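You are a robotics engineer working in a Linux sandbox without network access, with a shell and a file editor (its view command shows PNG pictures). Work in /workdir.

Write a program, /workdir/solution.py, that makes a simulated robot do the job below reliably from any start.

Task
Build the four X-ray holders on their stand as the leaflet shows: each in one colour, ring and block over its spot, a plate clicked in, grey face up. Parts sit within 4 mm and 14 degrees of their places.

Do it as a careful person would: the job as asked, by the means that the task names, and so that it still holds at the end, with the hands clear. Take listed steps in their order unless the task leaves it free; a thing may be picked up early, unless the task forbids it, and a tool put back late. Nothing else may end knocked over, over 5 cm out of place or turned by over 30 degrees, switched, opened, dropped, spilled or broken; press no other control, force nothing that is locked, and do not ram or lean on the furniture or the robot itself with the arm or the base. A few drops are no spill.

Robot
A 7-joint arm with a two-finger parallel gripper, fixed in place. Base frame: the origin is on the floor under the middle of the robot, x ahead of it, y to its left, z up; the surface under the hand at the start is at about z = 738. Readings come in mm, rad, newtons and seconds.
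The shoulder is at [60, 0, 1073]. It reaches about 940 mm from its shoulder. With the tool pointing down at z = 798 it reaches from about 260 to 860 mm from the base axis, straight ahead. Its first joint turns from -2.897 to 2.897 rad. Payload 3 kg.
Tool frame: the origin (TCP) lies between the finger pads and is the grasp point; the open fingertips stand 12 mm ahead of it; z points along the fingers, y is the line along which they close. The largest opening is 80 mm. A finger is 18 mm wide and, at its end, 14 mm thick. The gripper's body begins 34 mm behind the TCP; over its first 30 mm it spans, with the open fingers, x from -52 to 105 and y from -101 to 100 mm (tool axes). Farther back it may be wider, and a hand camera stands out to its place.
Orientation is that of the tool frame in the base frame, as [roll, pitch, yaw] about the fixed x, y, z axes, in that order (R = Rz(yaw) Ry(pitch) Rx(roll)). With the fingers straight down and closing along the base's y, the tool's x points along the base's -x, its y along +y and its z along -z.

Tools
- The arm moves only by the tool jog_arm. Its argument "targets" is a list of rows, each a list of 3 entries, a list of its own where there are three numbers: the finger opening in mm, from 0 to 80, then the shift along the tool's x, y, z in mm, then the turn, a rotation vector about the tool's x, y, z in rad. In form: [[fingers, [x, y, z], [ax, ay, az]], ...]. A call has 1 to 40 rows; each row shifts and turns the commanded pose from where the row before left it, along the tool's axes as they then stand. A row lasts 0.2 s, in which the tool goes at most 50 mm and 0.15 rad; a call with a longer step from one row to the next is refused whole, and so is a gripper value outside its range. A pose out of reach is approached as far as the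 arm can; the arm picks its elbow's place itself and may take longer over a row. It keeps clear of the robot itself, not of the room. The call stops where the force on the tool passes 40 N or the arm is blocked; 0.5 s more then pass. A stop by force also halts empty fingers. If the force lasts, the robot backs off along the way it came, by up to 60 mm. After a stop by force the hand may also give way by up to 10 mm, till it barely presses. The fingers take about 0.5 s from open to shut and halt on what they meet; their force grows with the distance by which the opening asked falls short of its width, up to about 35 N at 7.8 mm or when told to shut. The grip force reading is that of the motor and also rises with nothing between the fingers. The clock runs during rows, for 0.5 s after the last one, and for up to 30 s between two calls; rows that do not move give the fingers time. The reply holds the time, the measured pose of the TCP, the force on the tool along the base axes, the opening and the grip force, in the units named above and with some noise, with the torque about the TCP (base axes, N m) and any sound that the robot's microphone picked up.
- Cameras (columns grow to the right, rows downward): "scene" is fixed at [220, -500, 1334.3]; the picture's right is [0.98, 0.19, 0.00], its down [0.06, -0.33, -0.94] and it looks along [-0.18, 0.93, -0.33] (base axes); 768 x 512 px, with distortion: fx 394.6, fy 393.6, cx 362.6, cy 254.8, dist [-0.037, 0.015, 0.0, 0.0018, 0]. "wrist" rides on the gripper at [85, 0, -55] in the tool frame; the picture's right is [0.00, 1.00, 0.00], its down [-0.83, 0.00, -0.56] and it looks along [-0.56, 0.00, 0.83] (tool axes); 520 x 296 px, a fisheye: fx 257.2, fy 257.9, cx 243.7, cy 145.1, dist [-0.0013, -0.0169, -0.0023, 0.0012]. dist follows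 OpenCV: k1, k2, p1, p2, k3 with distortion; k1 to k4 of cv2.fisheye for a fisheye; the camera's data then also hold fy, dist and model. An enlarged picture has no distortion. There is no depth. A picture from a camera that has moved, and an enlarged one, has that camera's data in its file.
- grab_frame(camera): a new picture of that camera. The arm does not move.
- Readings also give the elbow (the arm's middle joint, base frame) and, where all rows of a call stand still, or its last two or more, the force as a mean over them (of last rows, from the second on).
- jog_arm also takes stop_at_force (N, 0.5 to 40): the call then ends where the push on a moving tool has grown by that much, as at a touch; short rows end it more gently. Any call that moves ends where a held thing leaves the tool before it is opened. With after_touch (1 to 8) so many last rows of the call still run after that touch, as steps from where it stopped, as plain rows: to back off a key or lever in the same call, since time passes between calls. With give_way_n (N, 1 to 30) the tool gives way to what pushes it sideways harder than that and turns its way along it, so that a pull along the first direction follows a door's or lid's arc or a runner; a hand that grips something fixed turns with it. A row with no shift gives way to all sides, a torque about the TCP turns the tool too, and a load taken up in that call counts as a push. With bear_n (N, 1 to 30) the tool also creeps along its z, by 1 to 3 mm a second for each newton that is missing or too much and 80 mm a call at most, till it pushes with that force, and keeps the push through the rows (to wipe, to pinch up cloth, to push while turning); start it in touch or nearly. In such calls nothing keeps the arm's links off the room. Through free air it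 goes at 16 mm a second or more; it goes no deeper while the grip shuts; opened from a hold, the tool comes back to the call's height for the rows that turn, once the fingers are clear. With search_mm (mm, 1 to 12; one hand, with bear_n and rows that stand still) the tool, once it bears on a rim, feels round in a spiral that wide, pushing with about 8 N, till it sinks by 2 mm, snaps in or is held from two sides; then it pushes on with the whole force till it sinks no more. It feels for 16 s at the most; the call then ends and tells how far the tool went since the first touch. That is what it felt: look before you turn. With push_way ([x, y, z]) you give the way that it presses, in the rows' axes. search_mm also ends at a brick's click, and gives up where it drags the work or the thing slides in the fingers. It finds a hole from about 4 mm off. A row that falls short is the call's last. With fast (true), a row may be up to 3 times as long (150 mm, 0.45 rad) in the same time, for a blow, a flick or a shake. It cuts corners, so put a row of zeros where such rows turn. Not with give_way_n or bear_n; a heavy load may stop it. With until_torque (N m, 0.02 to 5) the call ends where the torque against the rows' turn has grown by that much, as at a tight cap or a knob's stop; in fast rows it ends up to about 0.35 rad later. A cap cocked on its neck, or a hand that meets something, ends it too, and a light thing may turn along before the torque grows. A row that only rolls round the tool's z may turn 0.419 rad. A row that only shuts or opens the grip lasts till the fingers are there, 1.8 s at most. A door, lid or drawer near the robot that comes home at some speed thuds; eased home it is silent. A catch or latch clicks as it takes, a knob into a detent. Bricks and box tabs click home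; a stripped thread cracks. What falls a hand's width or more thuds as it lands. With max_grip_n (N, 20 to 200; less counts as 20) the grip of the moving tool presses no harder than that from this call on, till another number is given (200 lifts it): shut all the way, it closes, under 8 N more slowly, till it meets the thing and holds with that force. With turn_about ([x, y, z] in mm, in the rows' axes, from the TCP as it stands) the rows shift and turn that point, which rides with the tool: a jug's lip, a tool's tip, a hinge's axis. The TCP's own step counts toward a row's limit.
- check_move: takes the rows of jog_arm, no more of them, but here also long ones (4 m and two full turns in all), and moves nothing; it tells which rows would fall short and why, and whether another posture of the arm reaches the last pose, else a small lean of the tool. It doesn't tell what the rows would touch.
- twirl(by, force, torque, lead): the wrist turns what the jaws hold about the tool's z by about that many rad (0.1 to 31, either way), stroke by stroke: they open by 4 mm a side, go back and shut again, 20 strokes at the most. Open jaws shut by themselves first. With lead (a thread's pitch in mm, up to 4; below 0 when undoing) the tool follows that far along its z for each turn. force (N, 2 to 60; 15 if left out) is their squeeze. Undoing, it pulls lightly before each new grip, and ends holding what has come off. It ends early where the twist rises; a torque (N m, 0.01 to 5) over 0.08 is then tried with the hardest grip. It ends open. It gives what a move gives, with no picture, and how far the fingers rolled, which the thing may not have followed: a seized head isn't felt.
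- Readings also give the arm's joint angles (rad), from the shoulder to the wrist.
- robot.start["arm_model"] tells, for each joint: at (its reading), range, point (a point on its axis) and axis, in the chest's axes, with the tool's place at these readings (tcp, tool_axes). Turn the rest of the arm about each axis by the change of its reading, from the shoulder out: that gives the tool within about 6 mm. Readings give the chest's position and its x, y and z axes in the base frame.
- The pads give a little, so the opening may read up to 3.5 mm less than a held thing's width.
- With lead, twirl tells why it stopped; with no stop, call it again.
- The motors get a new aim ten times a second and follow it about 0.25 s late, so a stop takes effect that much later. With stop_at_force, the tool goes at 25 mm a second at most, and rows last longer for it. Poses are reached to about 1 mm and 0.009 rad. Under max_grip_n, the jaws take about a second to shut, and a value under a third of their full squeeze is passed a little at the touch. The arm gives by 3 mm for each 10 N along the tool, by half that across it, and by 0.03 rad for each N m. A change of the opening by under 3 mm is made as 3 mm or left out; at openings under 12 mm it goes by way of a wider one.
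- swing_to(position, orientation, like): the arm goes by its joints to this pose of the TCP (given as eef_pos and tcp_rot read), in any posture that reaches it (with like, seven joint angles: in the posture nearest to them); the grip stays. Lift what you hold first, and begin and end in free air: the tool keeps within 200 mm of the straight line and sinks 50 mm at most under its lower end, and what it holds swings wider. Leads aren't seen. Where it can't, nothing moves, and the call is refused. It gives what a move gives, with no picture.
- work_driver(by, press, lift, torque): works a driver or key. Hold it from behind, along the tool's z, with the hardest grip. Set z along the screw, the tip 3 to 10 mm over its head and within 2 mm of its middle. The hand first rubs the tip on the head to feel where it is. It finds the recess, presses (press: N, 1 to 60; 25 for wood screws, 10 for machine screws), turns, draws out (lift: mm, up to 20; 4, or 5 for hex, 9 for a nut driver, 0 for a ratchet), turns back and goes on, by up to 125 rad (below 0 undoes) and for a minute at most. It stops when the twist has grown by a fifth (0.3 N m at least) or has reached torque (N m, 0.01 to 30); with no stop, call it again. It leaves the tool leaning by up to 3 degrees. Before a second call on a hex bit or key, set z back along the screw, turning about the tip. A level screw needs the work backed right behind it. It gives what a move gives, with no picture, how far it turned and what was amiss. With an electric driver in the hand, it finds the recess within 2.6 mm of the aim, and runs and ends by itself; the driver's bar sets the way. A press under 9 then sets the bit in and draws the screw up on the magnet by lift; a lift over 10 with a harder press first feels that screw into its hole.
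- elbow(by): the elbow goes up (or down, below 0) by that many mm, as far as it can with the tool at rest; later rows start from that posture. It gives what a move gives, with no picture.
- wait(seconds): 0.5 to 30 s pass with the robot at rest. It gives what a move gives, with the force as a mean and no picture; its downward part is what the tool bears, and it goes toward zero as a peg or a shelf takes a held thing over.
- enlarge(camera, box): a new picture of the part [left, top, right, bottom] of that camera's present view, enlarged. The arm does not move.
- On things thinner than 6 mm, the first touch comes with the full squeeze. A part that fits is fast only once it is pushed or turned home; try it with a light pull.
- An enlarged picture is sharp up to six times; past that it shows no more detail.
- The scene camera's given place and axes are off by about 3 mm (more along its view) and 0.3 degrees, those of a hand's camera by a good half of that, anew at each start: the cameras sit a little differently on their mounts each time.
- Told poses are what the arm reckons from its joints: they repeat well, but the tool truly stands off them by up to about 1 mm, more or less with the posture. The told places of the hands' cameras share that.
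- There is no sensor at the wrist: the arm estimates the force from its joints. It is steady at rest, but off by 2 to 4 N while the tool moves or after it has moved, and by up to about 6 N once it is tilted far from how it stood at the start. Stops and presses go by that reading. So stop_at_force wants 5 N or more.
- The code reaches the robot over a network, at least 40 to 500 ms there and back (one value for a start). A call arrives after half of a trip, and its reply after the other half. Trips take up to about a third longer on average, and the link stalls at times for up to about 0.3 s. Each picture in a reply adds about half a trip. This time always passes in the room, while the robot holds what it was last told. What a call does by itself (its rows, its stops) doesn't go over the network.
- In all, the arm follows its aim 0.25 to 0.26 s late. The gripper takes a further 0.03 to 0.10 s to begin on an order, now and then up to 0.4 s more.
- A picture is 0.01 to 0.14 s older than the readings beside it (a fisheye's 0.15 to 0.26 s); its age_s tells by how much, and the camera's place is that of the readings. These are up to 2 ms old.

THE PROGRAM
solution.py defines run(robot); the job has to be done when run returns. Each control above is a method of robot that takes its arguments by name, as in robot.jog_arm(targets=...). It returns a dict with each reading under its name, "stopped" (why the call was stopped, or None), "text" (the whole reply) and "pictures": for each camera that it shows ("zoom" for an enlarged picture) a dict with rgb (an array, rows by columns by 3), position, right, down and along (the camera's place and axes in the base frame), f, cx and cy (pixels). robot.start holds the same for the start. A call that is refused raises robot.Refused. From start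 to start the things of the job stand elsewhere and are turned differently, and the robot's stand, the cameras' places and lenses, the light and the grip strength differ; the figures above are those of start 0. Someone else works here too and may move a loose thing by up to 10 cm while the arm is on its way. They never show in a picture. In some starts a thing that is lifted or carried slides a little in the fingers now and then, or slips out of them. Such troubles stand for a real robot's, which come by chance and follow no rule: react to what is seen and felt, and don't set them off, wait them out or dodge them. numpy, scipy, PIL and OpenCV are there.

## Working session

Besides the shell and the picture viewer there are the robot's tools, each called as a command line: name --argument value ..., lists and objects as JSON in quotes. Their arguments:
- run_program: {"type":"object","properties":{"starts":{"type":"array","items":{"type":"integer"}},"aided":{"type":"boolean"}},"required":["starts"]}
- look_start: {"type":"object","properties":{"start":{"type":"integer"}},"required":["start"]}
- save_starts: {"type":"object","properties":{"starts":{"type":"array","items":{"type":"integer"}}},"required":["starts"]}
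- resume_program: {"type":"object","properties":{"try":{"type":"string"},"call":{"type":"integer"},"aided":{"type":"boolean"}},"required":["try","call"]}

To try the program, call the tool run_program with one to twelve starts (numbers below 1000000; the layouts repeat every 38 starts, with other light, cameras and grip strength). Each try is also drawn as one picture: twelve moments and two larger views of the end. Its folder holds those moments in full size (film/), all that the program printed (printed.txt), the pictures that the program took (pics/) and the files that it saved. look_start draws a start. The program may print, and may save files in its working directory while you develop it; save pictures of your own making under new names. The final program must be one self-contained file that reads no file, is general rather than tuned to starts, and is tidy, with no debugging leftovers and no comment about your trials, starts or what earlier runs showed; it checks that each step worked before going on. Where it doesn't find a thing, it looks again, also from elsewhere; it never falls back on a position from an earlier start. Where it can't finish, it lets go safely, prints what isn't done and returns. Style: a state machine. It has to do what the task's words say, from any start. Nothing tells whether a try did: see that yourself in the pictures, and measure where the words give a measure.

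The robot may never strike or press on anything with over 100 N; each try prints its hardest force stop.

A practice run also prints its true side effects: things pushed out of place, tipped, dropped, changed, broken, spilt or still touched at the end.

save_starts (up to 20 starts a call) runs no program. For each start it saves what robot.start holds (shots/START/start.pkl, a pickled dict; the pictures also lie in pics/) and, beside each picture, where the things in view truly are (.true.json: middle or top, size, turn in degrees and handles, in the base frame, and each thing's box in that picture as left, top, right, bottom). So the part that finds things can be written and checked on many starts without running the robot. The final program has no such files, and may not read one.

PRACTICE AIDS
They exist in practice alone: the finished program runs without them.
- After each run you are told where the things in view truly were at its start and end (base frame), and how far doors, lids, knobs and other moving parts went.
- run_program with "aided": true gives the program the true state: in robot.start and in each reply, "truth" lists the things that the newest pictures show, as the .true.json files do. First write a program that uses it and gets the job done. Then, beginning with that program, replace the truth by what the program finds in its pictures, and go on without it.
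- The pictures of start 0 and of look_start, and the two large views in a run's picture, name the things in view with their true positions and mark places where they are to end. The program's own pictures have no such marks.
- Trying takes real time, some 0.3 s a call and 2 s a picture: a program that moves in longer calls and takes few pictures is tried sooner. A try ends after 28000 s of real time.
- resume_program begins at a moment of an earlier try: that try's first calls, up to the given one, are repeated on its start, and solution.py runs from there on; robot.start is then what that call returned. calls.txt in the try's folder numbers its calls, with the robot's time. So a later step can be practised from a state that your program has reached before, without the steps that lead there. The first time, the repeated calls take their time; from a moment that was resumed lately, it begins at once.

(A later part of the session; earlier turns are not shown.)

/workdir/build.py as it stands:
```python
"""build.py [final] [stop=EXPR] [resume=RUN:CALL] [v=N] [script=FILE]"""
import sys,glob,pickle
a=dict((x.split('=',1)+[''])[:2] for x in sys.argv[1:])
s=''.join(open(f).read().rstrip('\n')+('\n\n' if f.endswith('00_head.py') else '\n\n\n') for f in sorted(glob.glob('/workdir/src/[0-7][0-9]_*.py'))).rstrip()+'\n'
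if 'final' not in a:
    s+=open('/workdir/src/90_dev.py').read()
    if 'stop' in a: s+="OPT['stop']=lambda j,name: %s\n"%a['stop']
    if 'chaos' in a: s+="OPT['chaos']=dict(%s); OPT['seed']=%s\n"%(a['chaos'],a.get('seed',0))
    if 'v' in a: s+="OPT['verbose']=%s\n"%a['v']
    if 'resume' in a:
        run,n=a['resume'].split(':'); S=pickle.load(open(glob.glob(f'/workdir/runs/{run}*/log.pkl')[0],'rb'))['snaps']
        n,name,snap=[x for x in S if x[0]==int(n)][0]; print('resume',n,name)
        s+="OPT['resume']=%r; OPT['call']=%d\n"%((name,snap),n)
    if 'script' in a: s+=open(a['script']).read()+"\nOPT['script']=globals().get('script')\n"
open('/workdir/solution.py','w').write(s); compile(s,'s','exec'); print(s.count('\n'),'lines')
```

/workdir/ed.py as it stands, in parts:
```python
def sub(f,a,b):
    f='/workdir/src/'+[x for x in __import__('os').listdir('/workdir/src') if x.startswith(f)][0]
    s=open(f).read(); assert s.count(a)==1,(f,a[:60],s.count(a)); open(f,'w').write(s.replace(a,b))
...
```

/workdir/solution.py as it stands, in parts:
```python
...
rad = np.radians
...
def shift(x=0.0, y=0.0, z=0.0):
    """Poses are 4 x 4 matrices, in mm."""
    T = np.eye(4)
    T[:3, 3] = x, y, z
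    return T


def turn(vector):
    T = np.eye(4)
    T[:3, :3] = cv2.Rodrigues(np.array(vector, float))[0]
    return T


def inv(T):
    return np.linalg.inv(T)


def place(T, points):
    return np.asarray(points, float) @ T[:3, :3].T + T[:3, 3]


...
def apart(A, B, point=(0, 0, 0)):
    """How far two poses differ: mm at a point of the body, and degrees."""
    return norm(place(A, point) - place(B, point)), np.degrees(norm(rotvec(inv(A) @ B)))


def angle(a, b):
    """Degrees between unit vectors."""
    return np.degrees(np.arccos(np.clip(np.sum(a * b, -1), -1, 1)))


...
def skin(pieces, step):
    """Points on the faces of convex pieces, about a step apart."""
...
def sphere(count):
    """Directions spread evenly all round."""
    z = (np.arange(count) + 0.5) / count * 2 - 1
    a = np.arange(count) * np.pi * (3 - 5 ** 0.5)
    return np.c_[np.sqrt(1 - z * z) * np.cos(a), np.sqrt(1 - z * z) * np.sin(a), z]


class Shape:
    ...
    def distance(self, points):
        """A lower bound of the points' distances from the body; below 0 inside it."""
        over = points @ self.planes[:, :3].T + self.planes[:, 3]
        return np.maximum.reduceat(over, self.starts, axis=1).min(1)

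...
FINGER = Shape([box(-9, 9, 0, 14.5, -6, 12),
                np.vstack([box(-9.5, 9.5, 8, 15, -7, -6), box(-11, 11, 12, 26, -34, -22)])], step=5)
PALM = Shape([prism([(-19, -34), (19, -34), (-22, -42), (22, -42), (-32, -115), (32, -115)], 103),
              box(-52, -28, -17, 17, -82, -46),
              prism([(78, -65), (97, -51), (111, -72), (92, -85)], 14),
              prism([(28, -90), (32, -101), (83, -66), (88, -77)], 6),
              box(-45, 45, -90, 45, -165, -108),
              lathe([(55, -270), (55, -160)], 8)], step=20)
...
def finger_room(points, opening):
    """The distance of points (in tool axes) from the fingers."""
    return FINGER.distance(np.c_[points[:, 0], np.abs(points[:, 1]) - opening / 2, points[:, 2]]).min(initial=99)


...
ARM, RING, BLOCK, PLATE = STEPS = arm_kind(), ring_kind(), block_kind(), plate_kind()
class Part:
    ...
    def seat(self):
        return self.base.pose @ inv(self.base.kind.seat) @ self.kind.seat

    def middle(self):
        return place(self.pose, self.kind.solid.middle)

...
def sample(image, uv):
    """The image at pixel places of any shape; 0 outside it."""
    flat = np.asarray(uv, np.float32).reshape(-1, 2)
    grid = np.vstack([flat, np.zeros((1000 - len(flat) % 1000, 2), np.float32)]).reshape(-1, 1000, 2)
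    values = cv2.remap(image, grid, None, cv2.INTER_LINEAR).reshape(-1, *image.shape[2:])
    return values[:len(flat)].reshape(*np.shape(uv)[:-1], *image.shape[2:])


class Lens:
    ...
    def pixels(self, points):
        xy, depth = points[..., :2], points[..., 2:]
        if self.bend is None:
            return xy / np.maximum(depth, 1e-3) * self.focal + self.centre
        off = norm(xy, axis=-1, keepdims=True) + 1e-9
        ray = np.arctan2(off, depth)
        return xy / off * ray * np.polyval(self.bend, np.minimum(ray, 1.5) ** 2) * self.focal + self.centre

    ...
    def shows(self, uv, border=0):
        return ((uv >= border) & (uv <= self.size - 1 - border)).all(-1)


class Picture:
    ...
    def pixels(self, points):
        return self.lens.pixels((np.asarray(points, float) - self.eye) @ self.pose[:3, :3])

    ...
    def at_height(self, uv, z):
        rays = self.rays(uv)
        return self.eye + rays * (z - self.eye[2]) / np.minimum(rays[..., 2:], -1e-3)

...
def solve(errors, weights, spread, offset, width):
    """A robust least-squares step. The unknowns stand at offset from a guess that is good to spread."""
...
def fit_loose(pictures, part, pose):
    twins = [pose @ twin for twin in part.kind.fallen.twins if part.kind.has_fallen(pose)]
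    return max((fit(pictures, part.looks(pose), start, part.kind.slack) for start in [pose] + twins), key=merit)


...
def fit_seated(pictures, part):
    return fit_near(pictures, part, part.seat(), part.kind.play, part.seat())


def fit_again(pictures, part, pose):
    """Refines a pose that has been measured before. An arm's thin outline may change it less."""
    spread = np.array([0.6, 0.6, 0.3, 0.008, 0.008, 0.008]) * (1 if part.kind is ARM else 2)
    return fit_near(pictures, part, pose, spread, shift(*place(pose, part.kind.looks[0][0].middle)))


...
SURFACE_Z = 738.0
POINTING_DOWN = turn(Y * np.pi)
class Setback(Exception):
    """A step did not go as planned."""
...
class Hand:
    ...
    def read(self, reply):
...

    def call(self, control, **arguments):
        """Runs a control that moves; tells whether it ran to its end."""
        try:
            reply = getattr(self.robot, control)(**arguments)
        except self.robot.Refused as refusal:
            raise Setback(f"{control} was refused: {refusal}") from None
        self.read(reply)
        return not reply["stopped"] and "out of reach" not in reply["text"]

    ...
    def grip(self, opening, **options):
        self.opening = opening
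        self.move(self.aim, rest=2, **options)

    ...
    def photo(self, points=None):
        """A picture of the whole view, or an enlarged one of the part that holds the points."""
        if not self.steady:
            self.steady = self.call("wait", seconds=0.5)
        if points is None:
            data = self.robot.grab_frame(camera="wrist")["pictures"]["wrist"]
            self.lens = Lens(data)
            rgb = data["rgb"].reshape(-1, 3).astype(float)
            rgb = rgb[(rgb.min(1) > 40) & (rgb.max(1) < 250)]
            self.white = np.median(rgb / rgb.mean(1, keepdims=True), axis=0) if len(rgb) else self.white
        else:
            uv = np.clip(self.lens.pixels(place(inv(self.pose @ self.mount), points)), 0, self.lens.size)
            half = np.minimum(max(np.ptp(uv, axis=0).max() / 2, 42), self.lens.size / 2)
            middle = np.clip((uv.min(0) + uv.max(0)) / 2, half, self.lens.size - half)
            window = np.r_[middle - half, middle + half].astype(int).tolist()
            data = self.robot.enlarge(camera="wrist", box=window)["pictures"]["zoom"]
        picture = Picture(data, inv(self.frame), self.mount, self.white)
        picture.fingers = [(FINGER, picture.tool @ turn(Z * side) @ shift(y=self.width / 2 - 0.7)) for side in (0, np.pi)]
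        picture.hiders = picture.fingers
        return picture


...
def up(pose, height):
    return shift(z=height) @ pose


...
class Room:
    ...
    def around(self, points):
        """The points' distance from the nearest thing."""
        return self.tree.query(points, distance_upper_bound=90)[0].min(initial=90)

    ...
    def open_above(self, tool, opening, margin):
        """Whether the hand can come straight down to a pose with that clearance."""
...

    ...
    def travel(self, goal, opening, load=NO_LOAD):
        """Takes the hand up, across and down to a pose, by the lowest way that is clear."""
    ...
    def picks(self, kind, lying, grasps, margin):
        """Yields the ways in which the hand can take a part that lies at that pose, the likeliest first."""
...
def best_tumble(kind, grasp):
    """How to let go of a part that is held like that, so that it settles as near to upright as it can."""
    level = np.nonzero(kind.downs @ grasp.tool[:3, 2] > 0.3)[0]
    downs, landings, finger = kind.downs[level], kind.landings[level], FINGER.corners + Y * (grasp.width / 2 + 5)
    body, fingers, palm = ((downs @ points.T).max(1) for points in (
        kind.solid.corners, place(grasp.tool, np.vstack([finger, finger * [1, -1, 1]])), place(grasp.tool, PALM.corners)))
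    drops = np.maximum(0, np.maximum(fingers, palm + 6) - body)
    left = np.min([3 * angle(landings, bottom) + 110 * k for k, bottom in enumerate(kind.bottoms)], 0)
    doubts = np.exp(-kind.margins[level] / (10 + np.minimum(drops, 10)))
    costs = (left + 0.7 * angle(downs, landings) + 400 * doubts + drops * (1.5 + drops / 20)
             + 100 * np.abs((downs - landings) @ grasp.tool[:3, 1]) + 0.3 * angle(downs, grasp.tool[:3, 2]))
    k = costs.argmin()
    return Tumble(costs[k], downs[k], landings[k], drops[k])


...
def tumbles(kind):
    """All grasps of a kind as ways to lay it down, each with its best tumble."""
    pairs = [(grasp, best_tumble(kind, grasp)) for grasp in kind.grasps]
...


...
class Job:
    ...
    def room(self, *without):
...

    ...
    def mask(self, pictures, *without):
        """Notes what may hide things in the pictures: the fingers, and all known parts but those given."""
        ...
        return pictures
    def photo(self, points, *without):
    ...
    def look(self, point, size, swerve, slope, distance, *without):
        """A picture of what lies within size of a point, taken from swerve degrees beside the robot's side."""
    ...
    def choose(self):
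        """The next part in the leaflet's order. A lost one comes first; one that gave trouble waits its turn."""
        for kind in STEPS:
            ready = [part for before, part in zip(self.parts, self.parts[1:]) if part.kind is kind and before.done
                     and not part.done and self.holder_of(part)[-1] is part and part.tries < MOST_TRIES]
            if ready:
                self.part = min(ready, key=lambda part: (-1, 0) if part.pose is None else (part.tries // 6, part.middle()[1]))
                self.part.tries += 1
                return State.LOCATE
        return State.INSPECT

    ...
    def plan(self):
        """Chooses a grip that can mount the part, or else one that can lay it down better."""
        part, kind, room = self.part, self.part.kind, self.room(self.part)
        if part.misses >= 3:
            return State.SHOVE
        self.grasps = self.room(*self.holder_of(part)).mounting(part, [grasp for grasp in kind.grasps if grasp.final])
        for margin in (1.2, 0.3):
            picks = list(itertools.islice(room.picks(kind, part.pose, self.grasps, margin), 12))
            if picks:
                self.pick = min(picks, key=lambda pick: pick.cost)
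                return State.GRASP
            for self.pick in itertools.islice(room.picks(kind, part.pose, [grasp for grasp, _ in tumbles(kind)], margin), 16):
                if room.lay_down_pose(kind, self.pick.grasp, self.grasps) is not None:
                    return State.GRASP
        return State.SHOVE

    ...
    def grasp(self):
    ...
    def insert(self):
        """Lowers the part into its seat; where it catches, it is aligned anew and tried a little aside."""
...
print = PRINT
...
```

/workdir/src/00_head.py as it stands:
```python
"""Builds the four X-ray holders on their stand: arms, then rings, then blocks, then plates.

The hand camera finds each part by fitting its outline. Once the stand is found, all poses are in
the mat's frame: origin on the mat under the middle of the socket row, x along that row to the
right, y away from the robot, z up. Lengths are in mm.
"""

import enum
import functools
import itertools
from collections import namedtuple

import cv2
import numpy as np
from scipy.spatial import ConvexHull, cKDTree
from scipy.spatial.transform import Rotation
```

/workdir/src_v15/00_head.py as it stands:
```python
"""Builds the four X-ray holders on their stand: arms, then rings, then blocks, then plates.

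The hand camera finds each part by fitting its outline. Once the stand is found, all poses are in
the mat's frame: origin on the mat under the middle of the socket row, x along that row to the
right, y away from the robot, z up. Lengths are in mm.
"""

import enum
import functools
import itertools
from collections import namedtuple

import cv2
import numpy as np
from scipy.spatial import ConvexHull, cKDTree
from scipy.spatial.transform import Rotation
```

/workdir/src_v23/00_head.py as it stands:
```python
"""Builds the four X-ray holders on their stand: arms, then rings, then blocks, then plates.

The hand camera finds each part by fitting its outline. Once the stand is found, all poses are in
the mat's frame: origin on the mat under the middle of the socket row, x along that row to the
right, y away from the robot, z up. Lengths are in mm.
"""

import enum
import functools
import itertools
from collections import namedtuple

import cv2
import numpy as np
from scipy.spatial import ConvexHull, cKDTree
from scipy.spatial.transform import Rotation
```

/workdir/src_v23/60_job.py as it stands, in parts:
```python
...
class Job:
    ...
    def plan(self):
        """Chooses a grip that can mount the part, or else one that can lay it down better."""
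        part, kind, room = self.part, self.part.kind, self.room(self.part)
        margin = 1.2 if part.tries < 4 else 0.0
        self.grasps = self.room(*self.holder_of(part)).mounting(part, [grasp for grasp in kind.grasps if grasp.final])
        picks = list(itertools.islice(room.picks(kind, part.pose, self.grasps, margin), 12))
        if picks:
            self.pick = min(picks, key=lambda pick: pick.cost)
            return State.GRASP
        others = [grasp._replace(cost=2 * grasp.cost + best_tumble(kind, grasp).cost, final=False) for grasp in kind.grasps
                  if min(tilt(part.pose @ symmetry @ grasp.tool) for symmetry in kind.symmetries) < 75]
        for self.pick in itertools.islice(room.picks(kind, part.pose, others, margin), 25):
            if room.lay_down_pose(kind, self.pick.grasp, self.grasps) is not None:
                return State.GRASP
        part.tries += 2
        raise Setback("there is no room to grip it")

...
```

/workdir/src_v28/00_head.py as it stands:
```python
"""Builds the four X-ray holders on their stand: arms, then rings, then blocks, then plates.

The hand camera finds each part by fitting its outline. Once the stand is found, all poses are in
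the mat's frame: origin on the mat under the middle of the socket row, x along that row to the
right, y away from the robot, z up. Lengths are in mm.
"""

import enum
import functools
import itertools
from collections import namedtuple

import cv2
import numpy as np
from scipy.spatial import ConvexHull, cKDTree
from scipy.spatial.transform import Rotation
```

```bash
cd /workdir && ls runs/032_start78 runs/032_start78/film && ./py show.py 032_start78 103,104,105 3 && grep -n -A3 -B3 "^ *45[0-2]\b" runs/032_start78/calls.txt | cut -c1-400 | head -30
```

```text
runs/032_start78:
calls.txt
detail.txt
film
film.png
log.pkl
pics
printed.txt
solution.py

runs/032_start78/film:
00_0s.png
01_40s.png
02_102s.png
03_135s.png
04_192s.png
05_267s.png
06_371s.png
07_512s.png
08_719s.png
09_842s.png
10_984s.png
11_1139s.png
447-447 629.1 s enlarge
448-448 637.5 s swing_to
449-449 639.1 s jog_arm
450:450 639.2 s enlarge
451:451 641.6 s jog_arm
452:452 642.7 s jog_arm
453-453 644.1 s jog_arm
454-454 645.1 s jog_arm
455-455 645.9 s jog_arm
```

View /workdir/runs/032_start78/film.png

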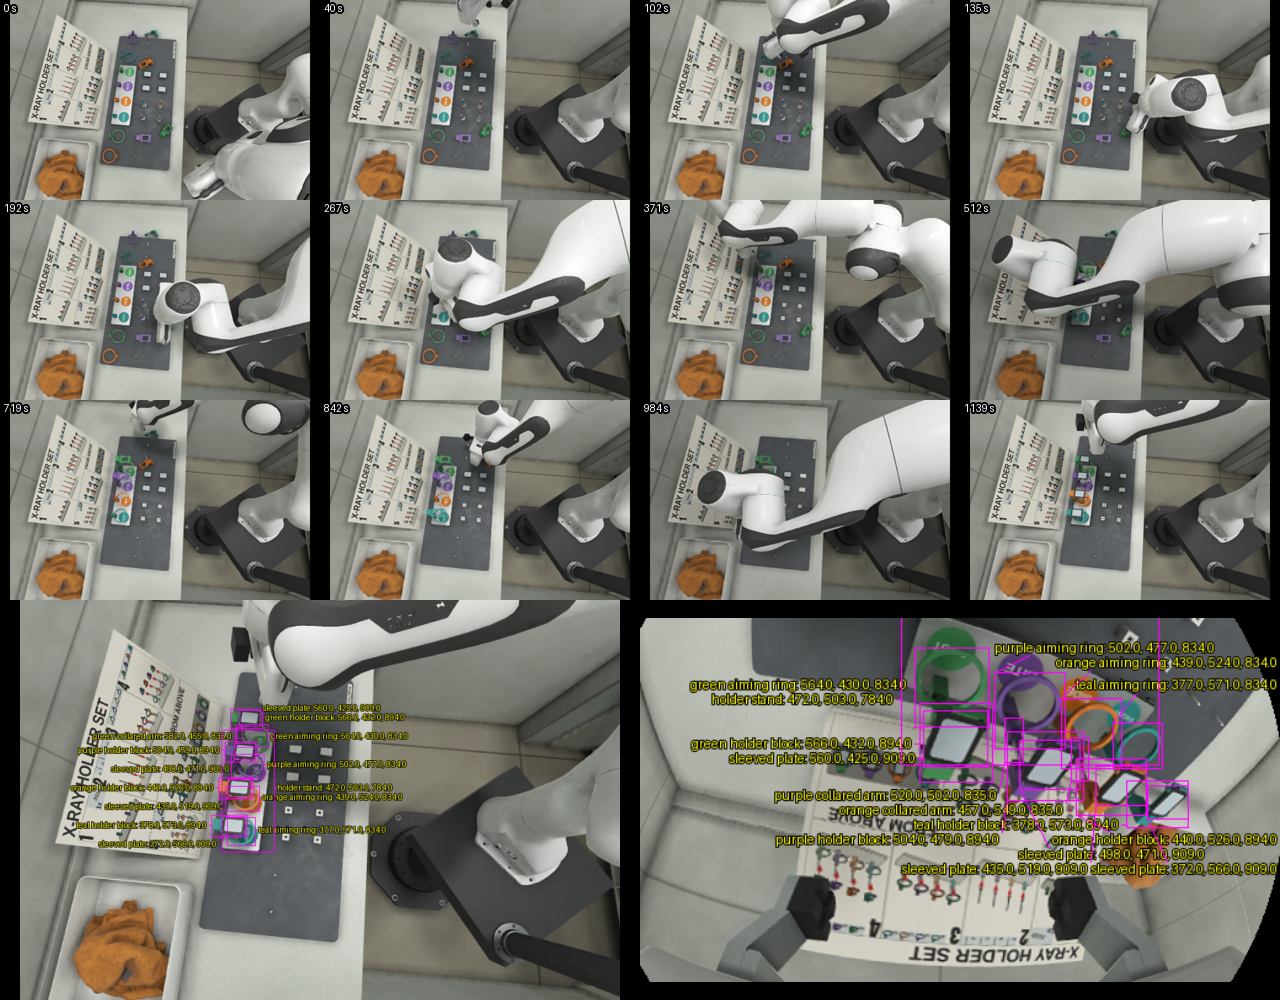

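View /workdir/tmp/a.png

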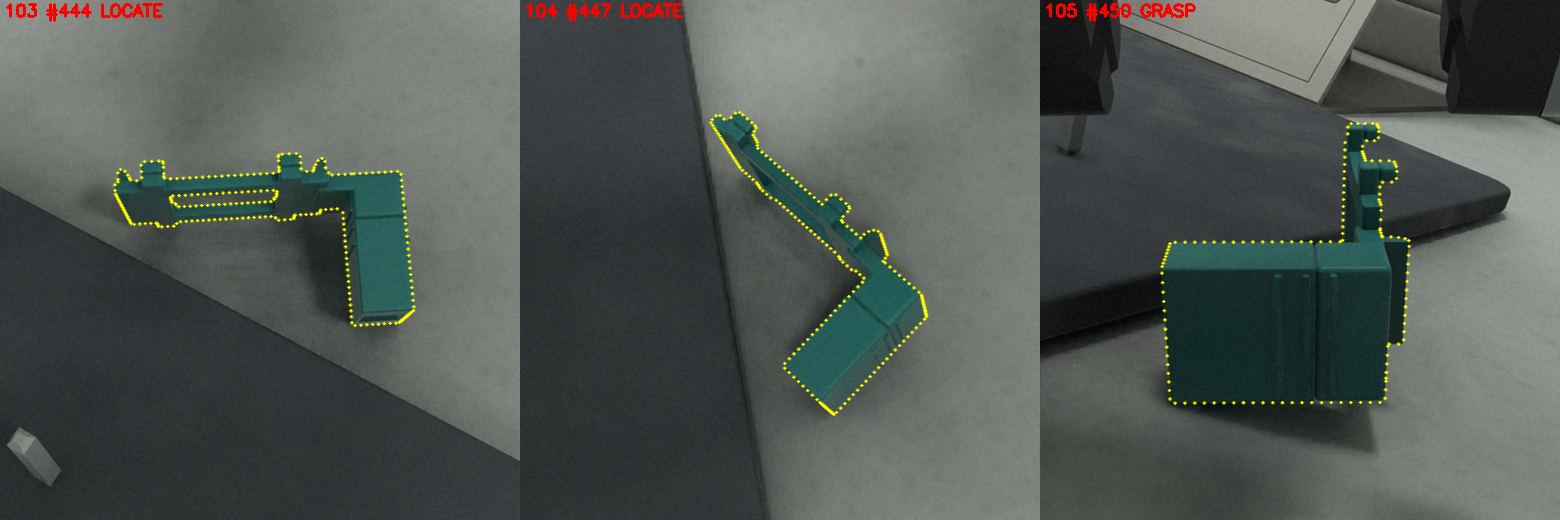

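```bash
cd /workdir && cp -r src src_v32 && python3 build.py final && awk 'length>120{n++; print FILENAME": "FNR": "length}END{print n}' solution.py | tail -60; python3 -m pyflakes solution.py 2>&1 | head; python3 - <<'P'
import ast,re,collections
s=open('/workdir/solution.py').read()
t=ast.parse(s)
names=set()
for n in ast.walk(t):
    if isinstance(n,(ast.FunctionDef,ast.ClassDef)): names.add(n.name)
    if isinstance(n,ast.Name) and isinstance(n.ctx,ast.Store): names.add(n.id)
    if isinstance(n,ast.Attribute) and isinstance(n.ctx,ast.Store): names.add(n.attr)
    if isinstance(n,ast.arg): names.add(n.arg)
loads=collections.Counter()
for n in ast.walk(t):
    if isinstance(n,ast.Name) and isinstance(n.ctx,ast.Load): loads[n.id]+=1
    if isinstance(n,ast.Attribute) and isinstance(n.ctx,ast.Load): loads[n.attr]+=1
print(sorted(x for x in names if not loads[x]))
P
grep -n "#" solution.py; grep -n -i "truth\|open(\|pickle\|trial\|start [0-9]" solution.py
```

```text
1724 lines
solution.py: 287: 123
solution.py: 295: 125
solution.py: 416: 124
solution.py: 702: 121
solution.py: 713: 123
solution.py: 811: 122
solution.py: 946: 124
solution.py: 1077: 122
solution.py: 1084: 126
solution.py: 1134: 124
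solution.py: 1236: 121
solution.py: 1276: 133
solution.py: 1309: 122
solution.py: 1412: 124
solution.py: 1431: 122
solution.py: 1454: 122
solution.py: 1466: 123
solution.py: 1493: 122
solution.py: 1495: 121
solution.py: 1550: 126
solution.py: 1572: 126
solution.py: 1597: 121
solution.py: 1625: 124
23
python3.13: No module named pyflakes
['_', '__init__', '__str__', 'align', 'calibrate', 'carry', 'choose', 'find_stand', 'insert', 'inspect', 'lay_down', 'locate', 'park', 'plan', 'press', 'recover', 'survey', 'verify']
18:# ---------------------------------------------------------------- geometry
196:# ---------------------------------------------------------------- the hand, the mat and the parts
431:# ---------------------------------------------------------------- pictures
648:# ---------------------------------------------------------------- searching the pictures
903:# ---------------------------------------------------------------- the robot
1082:# ---------------------------------------------------------------- planning the moves
1331:# ---------------------------------------------------------------- the job
1367:    # ---- looking
1486:    # ---- the states
```

```bash
cd /workdir && cat ed.py; awk 'length>120{print FNR": "$0}' solution.py
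```

```text
def sub(f,a,b):
    f='/workdir/src/'+[x for x in __import__('os').listdir('/workdir/src') if x.startswith(f)][0]
    s=open(f).read(); assert s.count(a)==1,(f,a[:60],s.count(a)); open(f,'w').write(s.replace(a,b))
def swap(f,start,end,new):
    """replace from start up to (not including) end"""
    f='/workdir/src/'+[x for x in __import__('os').listdir('/workdir/src') if x.startswith(f)][0]
    s=open(f).read(); assert s.count(start)==1,(start,s.count(start)); i=s.index(start); j=s.index(end,i+1) if end else len(s)
    open(f,'w').write(s[:i]+new+s[j:])
287:                 if all(finger_room(points, grip.width + gap) > 0.7 for gap in (2, 14)) and PALM.distance(points).min() > 4:
295:     """How a body settles: directions that may point down, where each ends, by what margin in degrees, and the usual ends."""
416:         off, degrees = inv(self.seat()) @ self.pose, min(apart(self.seat(), self.pose @ s)[1] for s in self.kind.symmetries)
702:     """The middles of the patches of a colour that no known body explains, at the height that the other pictures tell."""
713:         scores = sum((sample(m, p.pixels(layers)).mean(1) for p, m in zip(others, masks)), -np.abs(heights - lying) / 2000)
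811:     middle, stretch = np.array([x, y]) / area / 1000, np.linalg.cholesky(np.array([[xx, xy], [xy, yy]]) * 3 / area) / 1000
946:         step = wish + (slopes @ np.linalg.solve(slopes.swapaxes(1, 2) @ slopes + 1e-3 * np.eye(6), rest[..., None]))[..., 0]
1077:         picture.fingers = [(FINGER, picture.tool @ turn(Z * side) @ shift(y=self.width / 2 - 0.7)) for side in (0, np.pi)]
1084: FINGER_SKIN, PALM_SKIN = np.vstack([FINGER.corners, skin(FINGER.pieces, 6)]), np.vstack([PALM.corners, skin(PALM.pieces, 16)])
1134:         free = self.around(points) > 3 and np.ptp(floor) == 0 and (points[:, 2] - floor).min() < 3 and angle(down, rest) < 8
1236:         return [grasp for grasp, tool, ok in zip(grasps, low, easy) if ok and self.open_above(tool, grasp.width + 10, 1)]
1276:         for (_, heading, length), (_, tool) in sorted(itertools.product(sorted(wishes)[:30], axes), key=lambda s: s[0][0] + s[1][0]):
1309:         kind.solid.corners, place(grasp.tool, np.vstack([finger, finger * [1, -1, 1]])), place(grasp.tool, PALM.corners)))
1412:             pictures = [self.look(middle, kind.solid.radius + 22, swerve + side, slope, 220, part) for side, slope in views]
1431:         """Measures how the part lies in the fingers, where it may have slid or swung; returns the picture if it shows."""
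1454:             ringed = any(fit_seated(self.mask(pictures, ring), ring).share > 0.8 for ring in mounted if ring.kind is RING)
1466:             higher = [fit_loose(pictures, part, up(part.seat(), height)) for height in np.arange(0, part.kind.lead + 5, 7)]
1493:         toward = np.median(picture.at_height(coloured[:, ::-1], SURFACE_Z), 0) if len(coloured) > 50 else hand.pose[:3, 3]
1495:             pose = turn(Z * (np.arctan2(toward[1], toward[0]) + swerve)) @ shift(520, 0, SURFACE_Z + 310) @ POINTING_DOWN
1550:                 self.part = min(ready, key=lambda part: (-1, 0) if part.pose is None else (part.tries // 6, part.middle()[1]))
1572:             for self.pick in itertools.islice(room.picks(kind, part.pose, [grasp for grasp, _ in tumbles(kind)], margin), 16):
1597:         found = fit_again([self.photo(part.middle() + (part.kind.solid.radius + 5) * sphere(30), part)], part, pick.pose)
1625:         self.room(part).travel(up(part.seat() @ inv(self.held), part.kind.lead + 22), 0, place(self.held, part.kind.coarse))
```

```bash
cd /workdir && cat > tmp/e.py <<'P'
from ed import *
sub('20','''                if all(finger_room(points, grip.width + gap) > 0.7 for gap in (2, 14)) and PALM.distance(points).min() > 4:
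''','''                room = min(finger_room(points, grip.width + gap) for gap in (2, 14))
                if room > 0.7 and PALM.distance(points).min() > 4:
''')
sub('20','''    """How a body settles: directions that may point down, where each ends, by what margin in degrees, and the usual ends."""''',
'''    """How a body settles: directions that may point down, where each ends, by how many degrees, and the usual ends."""''')
sub('20','''        off, degrees = inv(self.seat()) @ self.pose, min(apart(self.seat(), self.pose @ s)[1] for s in self.kind.symmetries)
''','''        off = inv(self.seat()) @ self.pose
        degrees = min(apart(self.seat(), self.pose @ symmetry)[1] for symmetry in self.kind.symmetries)
''')
sub('32','''    """The middles of the patches of a colour that no known body explains, at the height that the other pictures tell."""''',
'''    """The middles of the patches of a colour that no known body explains, at the height that other pictures tell."""''')
sub('32','''        scores = sum((sample(m, p.pixels(layers)).mean(1) for p, m in zip(others, masks)), -np.abs(heights - lying) / 2000)
''','''        scores = sum(sample(m, p.pixels(layers)).mean(1) for p, m in zip(others, masks))
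        scores = scores - np.abs(heights - lying) / 2000
''')
sub('32','''    middle, stretch = np.array([x, y]) / area / 1000, np.linalg.cholesky(np.array([[xx, xy], [xy, yy]]) * 3 / area) / 1000
''','''    middle = np.array([x, y]) / area / 1000
    stretch = np.linalg.cholesky(np.array([[xx, xy], [xy, yy]]) * 3 / area) / 1000
''')
sub('40','''        step = wish + (slopes @ np.linalg.solve(slopes.swapaxes(1, 2) @ slopes + 1e-3 * np.eye(6), rest[..., None]))[..., 0]
''','''        damped = slopes.swapaxes(1, 2) @ slopes + 1e-3 * np.eye(6)
        step = wish + (slopes @ np.linalg.solve(damped, rest[..., None]))[..., 0]
''')
sub('40','''        picture.fingers = [(FINGER, picture.tool @ turn(Z * side) @ shift(y=self.width / 2 - 0.7)) for side in (0, np.pi)]
        picture.hiders = picture.fingers
''','''        finger = shift(y=self.width / 2 - 0.7)
        picture.hiders = picture.fingers = [(FINGER, picture.tool @ turn(Z * side) @ finger) for side in (0, np.pi)]
''')
sub('40','''    def call(self, control, **arguments):
        """Runs a control that moves; tells whether it ran to its end."""
        try:
            reply = getattr(self.robot, control)(**arguments)
        except self.robot.Refused as refusal:
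            raise Setback(f"{control} was refused: {refusal}") from None
        self.read(reply)
''','''    def ask(self, control, **arguments):
        try:
            return getattr(self.robot, control)(**arguments)
        except self.robot.Refused as refusal:
            raise Setback(f"{control} was refused: {refusal}") from None

    def call(self, control, **arguments):
        """Runs a control that moves; tells whether it ran to its end."""
        reply = self.ask(control, **arguments)
        self.read(reply)
''')
sub('40','self.robot.grab_frame(camera="wrist")','self.ask("grab_frame", camera="wrist")')
sub('40','self.robot.enlarge(camera="wrist", box=window)','self.ask("enlarge", camera="wrist", box=window)')
sub('50','''FINGER_SKIN, PALM_SKIN = np.vstack([FINGER.corners, skin(FINGER.pieces, 6)]), np.vstack([PALM.corners, skin(PALM.pieces, 16)])
''','''FINGER_SKIN = np.vstack([FINGER.corners, skin(FINGER.pieces, 6)])
PALM_SKIN = np.vstack([PALM.corners, skin(PALM.pieces, 16)])
''')
sub('50','''        free = self.around(points) > 3 and np.ptp(floor) == 0 and (points[:, 2] - floor).min() < 3 and angle(down, rest) < 8
''','''        on_floor = np.ptp(floor) == 0 and (points[:, 2] - floor).min() < 3
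        free = on_floor and self.around(points) > 3 and angle(down, rest) < 8
''')
sub('50','''        return [grasp for grasp, tool, ok in zip(grasps, low, easy) if ok and self.open_above(tool, grasp.width + 10, 1)]
''','''        return [grasp for grasp, tool, ok in zip(grasps, low, easy)
                if ok and self.open_above(tool, grasp.width + 10, 1)]
''')
sub('50','''        for (_, heading, length), (_, tool) in sorted(itertools.product(sorted(wishes)[:30], axes), key=lambda s: s[0][0] + s[1][0]):
''','''        pairs = sorted(itertools.product(sorted(wishes)[:30], axes), key=lambda pair: pair[0][0] + pair[1][0])
        for (_, heading, length), (_, tool) in pairs:
''')
sub('50','''    body, fingers, palm = ((downs @ points.T).max(1) for points in (
        kind.solid.corners, place(grasp.tool, np.vstack([finger, finger * [1, -1, 1]])), place(grasp.tool, PALM.corners)))
''','''    hand = [place(grasp.tool, points) for points in (np.vstack([finger, finger * [1, -1, 1]]), PALM.corners)]
    body, fingers, palm = ((downs @ points.T).max(1) for points in [kind.solid.corners] + hand)
''')
sub('60','''            pictures = [self.look(middle, kind.solid.radius + 22, swerve + side, slope, 220, part) for side, slope in views]
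''','''            pictures = [self.look(middle, kind.solid.radius + 22, swerve + side, slope, 220, part)
                        for side, slope in views]
''')
sub('60','''"""Measures how the part lies in the fingers, where it may have slid or swung; returns the picture if it shows."""''',
'''"""Measures how the part lies in the fingers, where it may have slid; returns the picture if it shows."""''')
sub('60','''            ringed = any(fit_seated(self.mask(pictures, ring), ring).share > 0.8 for ring in mounted if ring.kind is RING)
''','''            ringed = any(fit_seated(self.mask(pictures, other), other).share > 0.8
                         for other in mounted if other.kind is RING)
''')
sub('60','''            higher = [fit_loose(pictures, part, up(part.seat(), height)) for height in np.arange(0, part.kind.lead + 5, 7)]
            found = max([found] + higher, key=merit)
''','''            higher = [up(part.seat(), height) for height in np.arange(0, part.kind.lead + 5, 7)]
            found = max([found] + [fit_loose(pictures, part, pose) for pose in higher], key=merit)
''')
sub('60','''        toward = np.median(picture.at_height(coloured[:, ::-1], SURFACE_Z), 0) if len(coloured) > 50 else hand.pose[:3, 3]
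        for swerve in rad([0, -25, 25, -50, 50, -75, 75]):
            pose = turn(Z * (np.arctan2(toward[1], toward[0]) + swerve)) @ shift(520, 0, SURFACE_Z + 310) @ POINTING_DOWN
''','''        toward = hand.pose[:3, 3]
        if len(coloured) > 50:
            toward = np.median(picture.at_height(coloured[:, ::-1], SURFACE_Z), 0)
        for heading in np.arctan2(toward[1], toward[0]) + rad([0, -25, 25, -50, 50, -75, 75]):
            pose = turn(Z * heading) @ shift(520, 0, SURFACE_Z + 310) @ POINTING_DOWN
''')
sub('60','''        """The next part in the leaflet's order. A lost one comes first; one that gave trouble waits its turn."""
''','''        """The next part in the leaflet's order. A lost one comes first; one that gave trouble waits its turn."""
        def rank(part):
            return (-1, 0) if part.pose is None else (part.tries // 6, part.middle()[1])

''')
sub('60','''min(ready, key=lambda part: (-1, 0) if part.pose is None else (part.tries // 6, part.middle()[1]))''','''min(ready, key=rank)''')
sub('60','''        for margin in (1.2, 0.3):
''','''        others = [grasp for grasp, _ in tumbles(kind)]
        for margin in (1.2, 0.3):
''')
sub('60','''room.picks(kind, part.pose, [grasp for grasp, _ in tumbles(kind)], margin)''','''room.picks(kind, part.pose, others, margin)''')
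sub('60','''        found = fit_again([self.photo(part.middle() + (part.kind.solid.radius + 5) * sphere(30), part)], part, pick.pose)
''','''        picture = self.photo(part.middle() + (part.kind.solid.radius + 5) * sphere(30), part)
        found = fit_again([picture], part, pick.pose)
''')
sub('60','''        self.room(part).travel(up(part.seat() @ inv(self.held), part.kind.lead + 22), 0, place(self.held, part.kind.coarse))
''','''        over = up(part.seat() @ inv(self.held), part.kind.lead + 22)
        self.room(part).travel(over, 0, place(self.held, part.kind.coarse))
''')
P
./py tmp/e.py && python3 build.py final && awk 'length>120{print FNR": "$0}' solution.py; cat > tmp/t.py <<'P'
import time,sys
sys.path.insert(0,'/workdir')
t=time.time()
import solution as S
print('import',time.time()-t)
for k in S.STEPS:
    t=time.time(); g=k.grasps; t1=time.time(); S.tumbles(k); print(k.name,len(g),sum(x.final for x in g),t1-t,time.time()-t1)
P
./py tmp/t.py
```

```text
1746 lines
import 0.9251031875610352
arm 2765 491 0.7111501693725586 0.6607925891876221
ring 1888 57 1.2529213428497314 0.49886488914489746
block 3147 55 1.4702937602996826 0.7481446266174316
plate 2392 48 0.2611818313598633 0.5167243480682373
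```

run_program --starts '[20,21,22,23,24]'

```text
start 20: the program ran to its end; ended at 1042 s after 744 calls; force stops 0; side effects: none; picture: runs/033_start20/film.png
truly, at the start (base frame, mm): teal collared arm middle [498.0, 443.0, 813.0], turned -38.0 degrees; teal aiming ring middle [780.0, 380.0, 760.0], turned 147.0 degrees; teal holder block middle [835.0, 149.0, 747.0], turned 78.0 degrees; orange collared arm middle [452.0, 384.0, 813.0], turned -38.0 degrees; orange aiming ring middle [371.0, 688.0, 760.0], turned -38.0 degrees; orange holder block middle [659.0, 289.0, 757.0], turned 141.0 degrees; purple collared arm middle [447.0, 483.0, 813.0], turned -38.0 degrees; purple aiming ring middle [840.0, 278.0, 760.0], turned 139.0 degrees; purple holder block middle [381.0, 569.0, 757.0], turned -96.0 degrees; green collared arm middle [400.0, 424.0, 813.0], turned -38.0 degrees; green aiming ring middle [444.0, 631.0, 760.0], turned -38.0 degrees; green holder block middle [269.0, 512.0, 757.0], turned 28.0 degrees; sleeved plate middle [569.0, 388.0, 761.0], turned -38.0 degrees; sleeved plate middle [519.0, 325.0, 761.0], turned -38.0 degrees; sleeved plate middle [628.0, 342.0, 761.0], turned -38.0 degrees; sleeved plate middle [578.0, 279.0, 761.0], turned -38.0 degrees
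truly, at the end (base frame, mm): teal collared arm middle [526.0, 589.0, 827.0], turned -38.0 degrees; teal aiming ring middle [507.0, 565.0, 825.0], turned -38.0 degrees; teal holder block middle [509.0, 567.0, 885.0], turned -38.0 degrees; orange collared arm middle [588.0, 541.0, 827.0], turned -38.0 degrees; orange aiming ring middle [569.0, 517.0, 825.0], turned -38.0 degrees; orange holder block middle [571.0, 519.0, 885.0], turned -38.0 degrees; purple collared arm middle [649.0, 493.0, 827.0], turned -38.0 degrees; purple aiming ring middle [631.0, 469.0, 825.0], turned -38.0 degrees; purple holder block middle [632.0, 471.0, 885.0], turned -38.0 degrees; green collared arm middle [711.0, 445.0, 827.0], turned -38.0 degrees; green aiming ring middle [692.0, 421.0, 825.0], turned -38.0 degrees; green holder block middle [693.0, 423.0, 885.0], turned -38.0 degrees; sleeved plate middle [627.0, 463.0, 901.0], turned -38.0 degrees; sleeved plate middle [503.0, 560.0, 901.0], turned -38.0 degrees; sleeved plate middle [687.0, 416.0, 901.0], turned -38.0 degrees; sleeved plate middle [565.0, 511.0, 901.0], turned -38.0 degrees
All four holders are built.

start 21: the program ran to its end; ended at 1503 s after 880 calls; force stops 0; side effects: none; picture: runs/033_start21/film.png
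truly, at the start (base frame, mm): teal collared arm middle [320.0, 617.0, 808.0], turned -30.0 degrees; teal aiming ring middle [601.0, 585.0, 755.0], turned -30.0 degrees; teal holder block middle [786.0, 486.0, 742.0], turned 31.0 degrees; orange collared arm middle [283.0, 552.0, 808.0], turned -30.0 degrees; orange aiming ring middle [162.0, 841.0, 755.0], turned -30.0 degrees; orange holder block middle [529.0, 514.0, 752.0], turned 151.0 degrees; purple collared arm middle [264.0, 649.0, 808.0], turned -30.0 degrees; purple aiming ring middle [698.0, 574.0, 755.0], turned -50.0 degrees; purple holder block middle [170.0, 674.0, 752.0], turned 14.0 degrees; green collared arm middle [226.0, 585.0, 808.0], turned -30.0 degrees; green aiming ring middle [242.0, 795.0, 755.0], turned -30.0 degrees; green holder block middle [86.0, 713.0, 752.0], turned 177.0 degrees; sleeved plate middle [398.0, 571.0, 756.0], turned -30.0 degrees; sleeved plate middle [358.0, 502.0, 756.0], turned -30.0 degrees; sleeved plate middle [463.0, 533.0, 756.0], turned -30.0 degrees; sleeved plate middle [422.0, 464.0, 756.0], turned -30.0 degrees
truly, at the end (base frame, mm): teal collared arm middle [329.0, 765.0, 822.0], turned -30.0 degrees; teal aiming ring middle [314.0, 738.0, 820.0], turned -30.0 degrees; teal holder block middle [786.0, 486.0, 742.0], turned 31.0 degrees; orange collared arm middle [396.0, 726.0, 822.0], turned -30.0 degrees; orange aiming ring middle [381.0, 699.0, 820.0], turned -30.0 degrees; orange holder block middle [382.0, 701.0, 881.0], turned -30.0 degrees; purple collared arm middle [464.0, 686.0, 822.0], turned -30.0 degrees; purple aiming ring middle [449.0, 660.0, 820.0], turned -30.0 degrees; purple holder block middle [450.0, 662.0, 881.0],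 turned -30.0 degrees; green collared arm middle [532.0, 647.0, 822.0], turned -30.0 degrees; green aiming ring middle [516.0, 620.0, 820.0], turned -30.0 degrees; green holder block middle [518.0, 622.0, 881.0], turned -30.0 degrees; sleeved plate middle [445.0, 654.0, 896.0], turned -31.0 degrees; sleeved plate middle [358.0, 502.0, 756.0], turned -30.0 degrees; sleeved plate middle [513.0, 614.0, 896.0], turned -30.0 degrees; sleeved plate middle [377.0, 693.0, 896.0], turned -30.0 degrees
LAY_DOWN, the teal holder's ring: the arm stopped on its way
CARRY, the orange holder's block: the arm stopped on its way
SHOVE, the teal holder's block: there is no room to grip it or to push it free
SHOVE, the teal holder's block: there is no room to grip it or to push it free
SHOVE, the teal holder's block: there is no room to grip it or to push it free
SHOVE, the teal holder's block: there is no room to grip it or to push it free
SHOVE, the teal holder's block: there is no room to grip it or to push it free
SHOVE, the teal holder's block: there is no room to grip it or to push it free
SHOVE, the teal holder's block: there is no room to grip it or to push it free
Not done: the teal holder's block; the teal holder's plate

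start 22: the program ran to its end; ended at 1344 s after 815 calls; force stops 0; side effects: none; picture: runs/033_start22/film.png
truly, at the start (base frame, mm): teal collared arm middle [524.0, 385.0, 816.0], turned -55.0 degrees; teal aiming ring middle [774.0, 226.0, 763.0], turned 96.0 degrees; teal holder block middle [757.0, 79.0, 760.0], turned 93.0 degrees; orange collared arm middle [462.0, 342.0, 816.0], turned -55.0 degrees; orange aiming ring middle [473.0, 655.0, 763.0], turned -55.0 degrees; orange holder block middle [882.0, 186.0, 754.0], turned -150.0 degrees; purple collared arm middle [486.0, 438.0, 816.0], turned -55.0 degrees; purple aiming ring middle [580.0, 86.0, 763.0], turned -170.0 degrees; purple holder block middle [357.0, 468.0, 760.0], turned -13.0 degrees; green collared arm middle [425.0, 395.0, 816.0], turned -55.0 degrees; green aiming ring middle [526.0, 580.0, 763.0], turned -55.0 degrees; green holder block middle [337.0, 585.0, 755.0], turned -145.0 degrees; sleeved plate middle [576.0, 311.0, 764.0], turned -55.0 degrees; sleeved plate middle [510.0, 265.0, 764.0], turned -55.0 degrees; sleeved plate middle [619.0, 250.0, 764.0], turned -55.0 degrees; sleeved plate middle [553.0, 204.0, 764.0], turned -55.0 degrees
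truly, at the end (base frame, mm): teal collared arm middle [594.0, 516.0, 830.0], turned -55.0 degrees; teal aiming ring middle [569.0, 498.0, 828.0], turned -55.0 degrees; teal holder block middle [570.0, 500.0, 888.0], turned -55.0 degrees; orange collared arm middle [639.0, 452.0, 830.0], turned -55.0 degrees; orange aiming ring middle [614.0, 435.0, 828.0], turned -55.0 degrees; orange holder block middle [616.0, 436.0, 888.0], turned -55.0 degrees; purple collared arm middle [683.0, 388.0, 830.0], turned -55.0 degrees; purple aiming ring middle [658.0, 371.0, 828.0], turned -55.0 degrees; purple holder block middle [660.0, 372.0, 888.0], turned -55.0 degrees; green collared arm middle [729.0, 324.0, 830.0], turned -55.0 degrees; green aiming ring middle [704.0, 306.0, 828.0], turned -55.0 degrees; green holder block middle [706.0, 307.0, 888.0], turned -55.0 degrees; sleeved plate middle [653.0, 367.0, 904.0], turned -55.0 degrees; sleeved plate middle [563.0, 494.0, 904.0], turned -55.0 degrees; sleeved plate middle [698.0, 302.0, 904.0], turned -55.0 degrees; sleeved plate middle [608.0, 430.0, 904.0], turned -55.0 degrees
GRASP, the teal holder's arm: the arm stopped on its way
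GRASP, the teal holder's ring: it does not lie in the fingers as it should
All four holders are built.

start 23: the program ran to its end; ended at 1006 s after 709 calls; force stops 0; side effects: none; picture: runs/033_start23/film.png
truly, at the start (base frame, mm): teal collared arm middle [429.0, 394.0, 806.0], turned -40.0 degrees; teal aiming ring middle [718.0, 338.0, 753.0], turned -130.0 degrees; teal holder block middle [656.0, 98.0, 750.0], turned -12.0 degrees; orange collared arm middle [381.0, 337.0, 806.0], turned -40.0 degrees; orange aiming ring middle [312.0, 643.0, 753.0], turned -40.0 degrees; orange holder block middle [655.0, 236.0, 750.0], turned -36.0 degrees; purple collared arm middle [380.0, 436.0, 806.0], turned -40.0 degrees; purple aiming ring middle [795.0, 146.0, 743.0], turned 37.0 degrees; purple holder block middle [329.0, 527.0, 750.0], turned -113.0 degrees; green collared arm middle [331.0, 378.0, 806.0], turned -40.0 degrees; green aiming ring middle [391.0, 609.0, 753.0], turned 132.0 degrees; green holder block middle [208.0, 501.0, 750.0], turned -117.0 degrees; sleeved plate middle [498.0, 336.0, 754.0], turned -40.0 degrees; sleeved plate middle [447.0, 275.0, 754.0], turned -40.0 degrees; sleeved plate middle [556.0, 288.0, 754.0], turned -40.0 degrees; sleeved plate middle [504.0, 226.0, 754.0], turned -40.0 degrees
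truly, at the end (base frame, mm): teal collared arm middle [463.0, 539.0, 820.0], turned -40.0 degrees; teal aiming ring middle [443.0, 516.0, 819.0], turned -40.0 degrees; teal holder block middle [444.0, 518.0, 879.0], turned -40.0 degrees; orange collared arm middle [523.0, 488.0, 820.0], turned -40.0 degrees; orange aiming ring middle [503.0, 465.0, 819.0], turned -40.0 degrees; orange holder block middle [504.0, 467.0, 879.0], turned -40.0 degrees; purple collared arm middle [583.0, 438.0, 820.0], turned -40.0 degrees; purple aiming ring middle [563.0, 415.0, 819.0], turned -40.0 degrees; purple holder block middle [564.0, 417.0, 879.0], turned -40.0 degrees; green collared arm middle [642.0, 388.0, 820.0], turned -40.0 degrees; green aiming ring middle [622.0, 365.0, 819.0], turned -40.0 degrees; green holder block middle [623.0, 367.0, 879.0], turned -40.0 degrees; sleeved plate middle [558.0, 410.0, 894.0], turned -40.0 degrees; sleeved plate middle [438.0, 511.0, 894.0], turned -40.0 degrees; sleeved plate middle [617.0, 360.0, 894.0], turned -40.0 degrees; sleeved plate middle [498.0, 460.0, 894.0], turned -40.0 degrees
GRASP, the purple holder's ring: it does not lie in the fingers as it should
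All four holders are built.

start 24: the program ran to its end; ended at 1154 s after 732 calls; force stops 0; side effects: none; picture: runs/033_start24/film.png
truly, at the start (base frame, mm): teal collared arm middle [520.0, 259.0, 805.0], turned -50.0 degrees; teal aiming ring middle [772.0, 133.0, 751.0], turned -50.0 degrees; teal holder block middle [719.0, -9.0, 748.0], turned 51.0 degrees; orange collared arm middle [462.0, 211.0, 805.0], turned -50.0 degrees; orange aiming ring middle [449.0, 525.0, 751.0], turned -50.0 degrees; orange holder block middle [643.0, 62.0, 748.0], turned 106.0 degrees; purple collared arm middle [478.0, 309.0, 805.0], turned -50.0 degrees; purple aiming ring middle [897.0, 18.0, 741.0], turned -40.0 degrees; purple holder block middle [401.0, 329.0, 748.0], turned 19.0 degrees; green collared arm middle [421.0, 261.0, 805.0], turned -50.0 degrees; green aiming ring middle [507.0, 454.0, 751.0], turned -50.0 degrees; green holder block middle [374.0, 427.0, 748.0], turned 81.0 degrees; sleeved plate middle [577.0, 190.0, 753.0], turned -50.0 degrees; sleeved plate middle [516.0, 139.0, 753.0], turned -50.0 degrees; sleeved plate middle [625.0, 132.0, 753.0], turned -50.0 degrees; sleeved plate middle [563.0, 81.0, 753.0], turned -50.0 degrees
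truly, at the end (base frame, mm): teal collared arm middle [579.0, 395.0, 819.0], turned -50.0 degrees; teal aiming ring middle [556.0, 376.0, 817.0], turned -50.0 degrees; teal holder block middle [558.0, 377.0, 877.0], turned -50.0 degrees; orange collared arm middle [629.0, 335.0, 819.0], turned -50.0 degrees; orange aiming ring middle [606.0, 315.0, 817.0], turned -50.0 degrees; orange holder block middle [607.0, 317.0, 877.0], turned -50.0 degrees; purple collared arm middle [679.0, 275.0, 819.0], turned -51.0 degrees; purple aiming ring middle [655.0, 256.0, 817.0], turned -51.0 degrees; purple holder block middle [657.0, 257.0, 877.0], turned -51.0 degrees; green collared arm middle [728.0, 215.0, 819.0], turned -50.0 degrees; green aiming ring middle [705.0, 196.0, 817.0], turned -50.0 degrees; green holder block middle [706.0, 197.0, 877.0], turned -50.0 degrees; sleeved plate middle [650.0, 251.0, 892.0], turned -51.0 degrees; sleeved plate middle [550.0, 371.0, 892.0], turned -50.0 degrees; sleeved plate middle [699.0, 192.0, 892.0], turned -51.0 degrees; sleeved plate middle [600.0, 311.0, 892.0], turned -51.0 degrees
All four holders are built.
```

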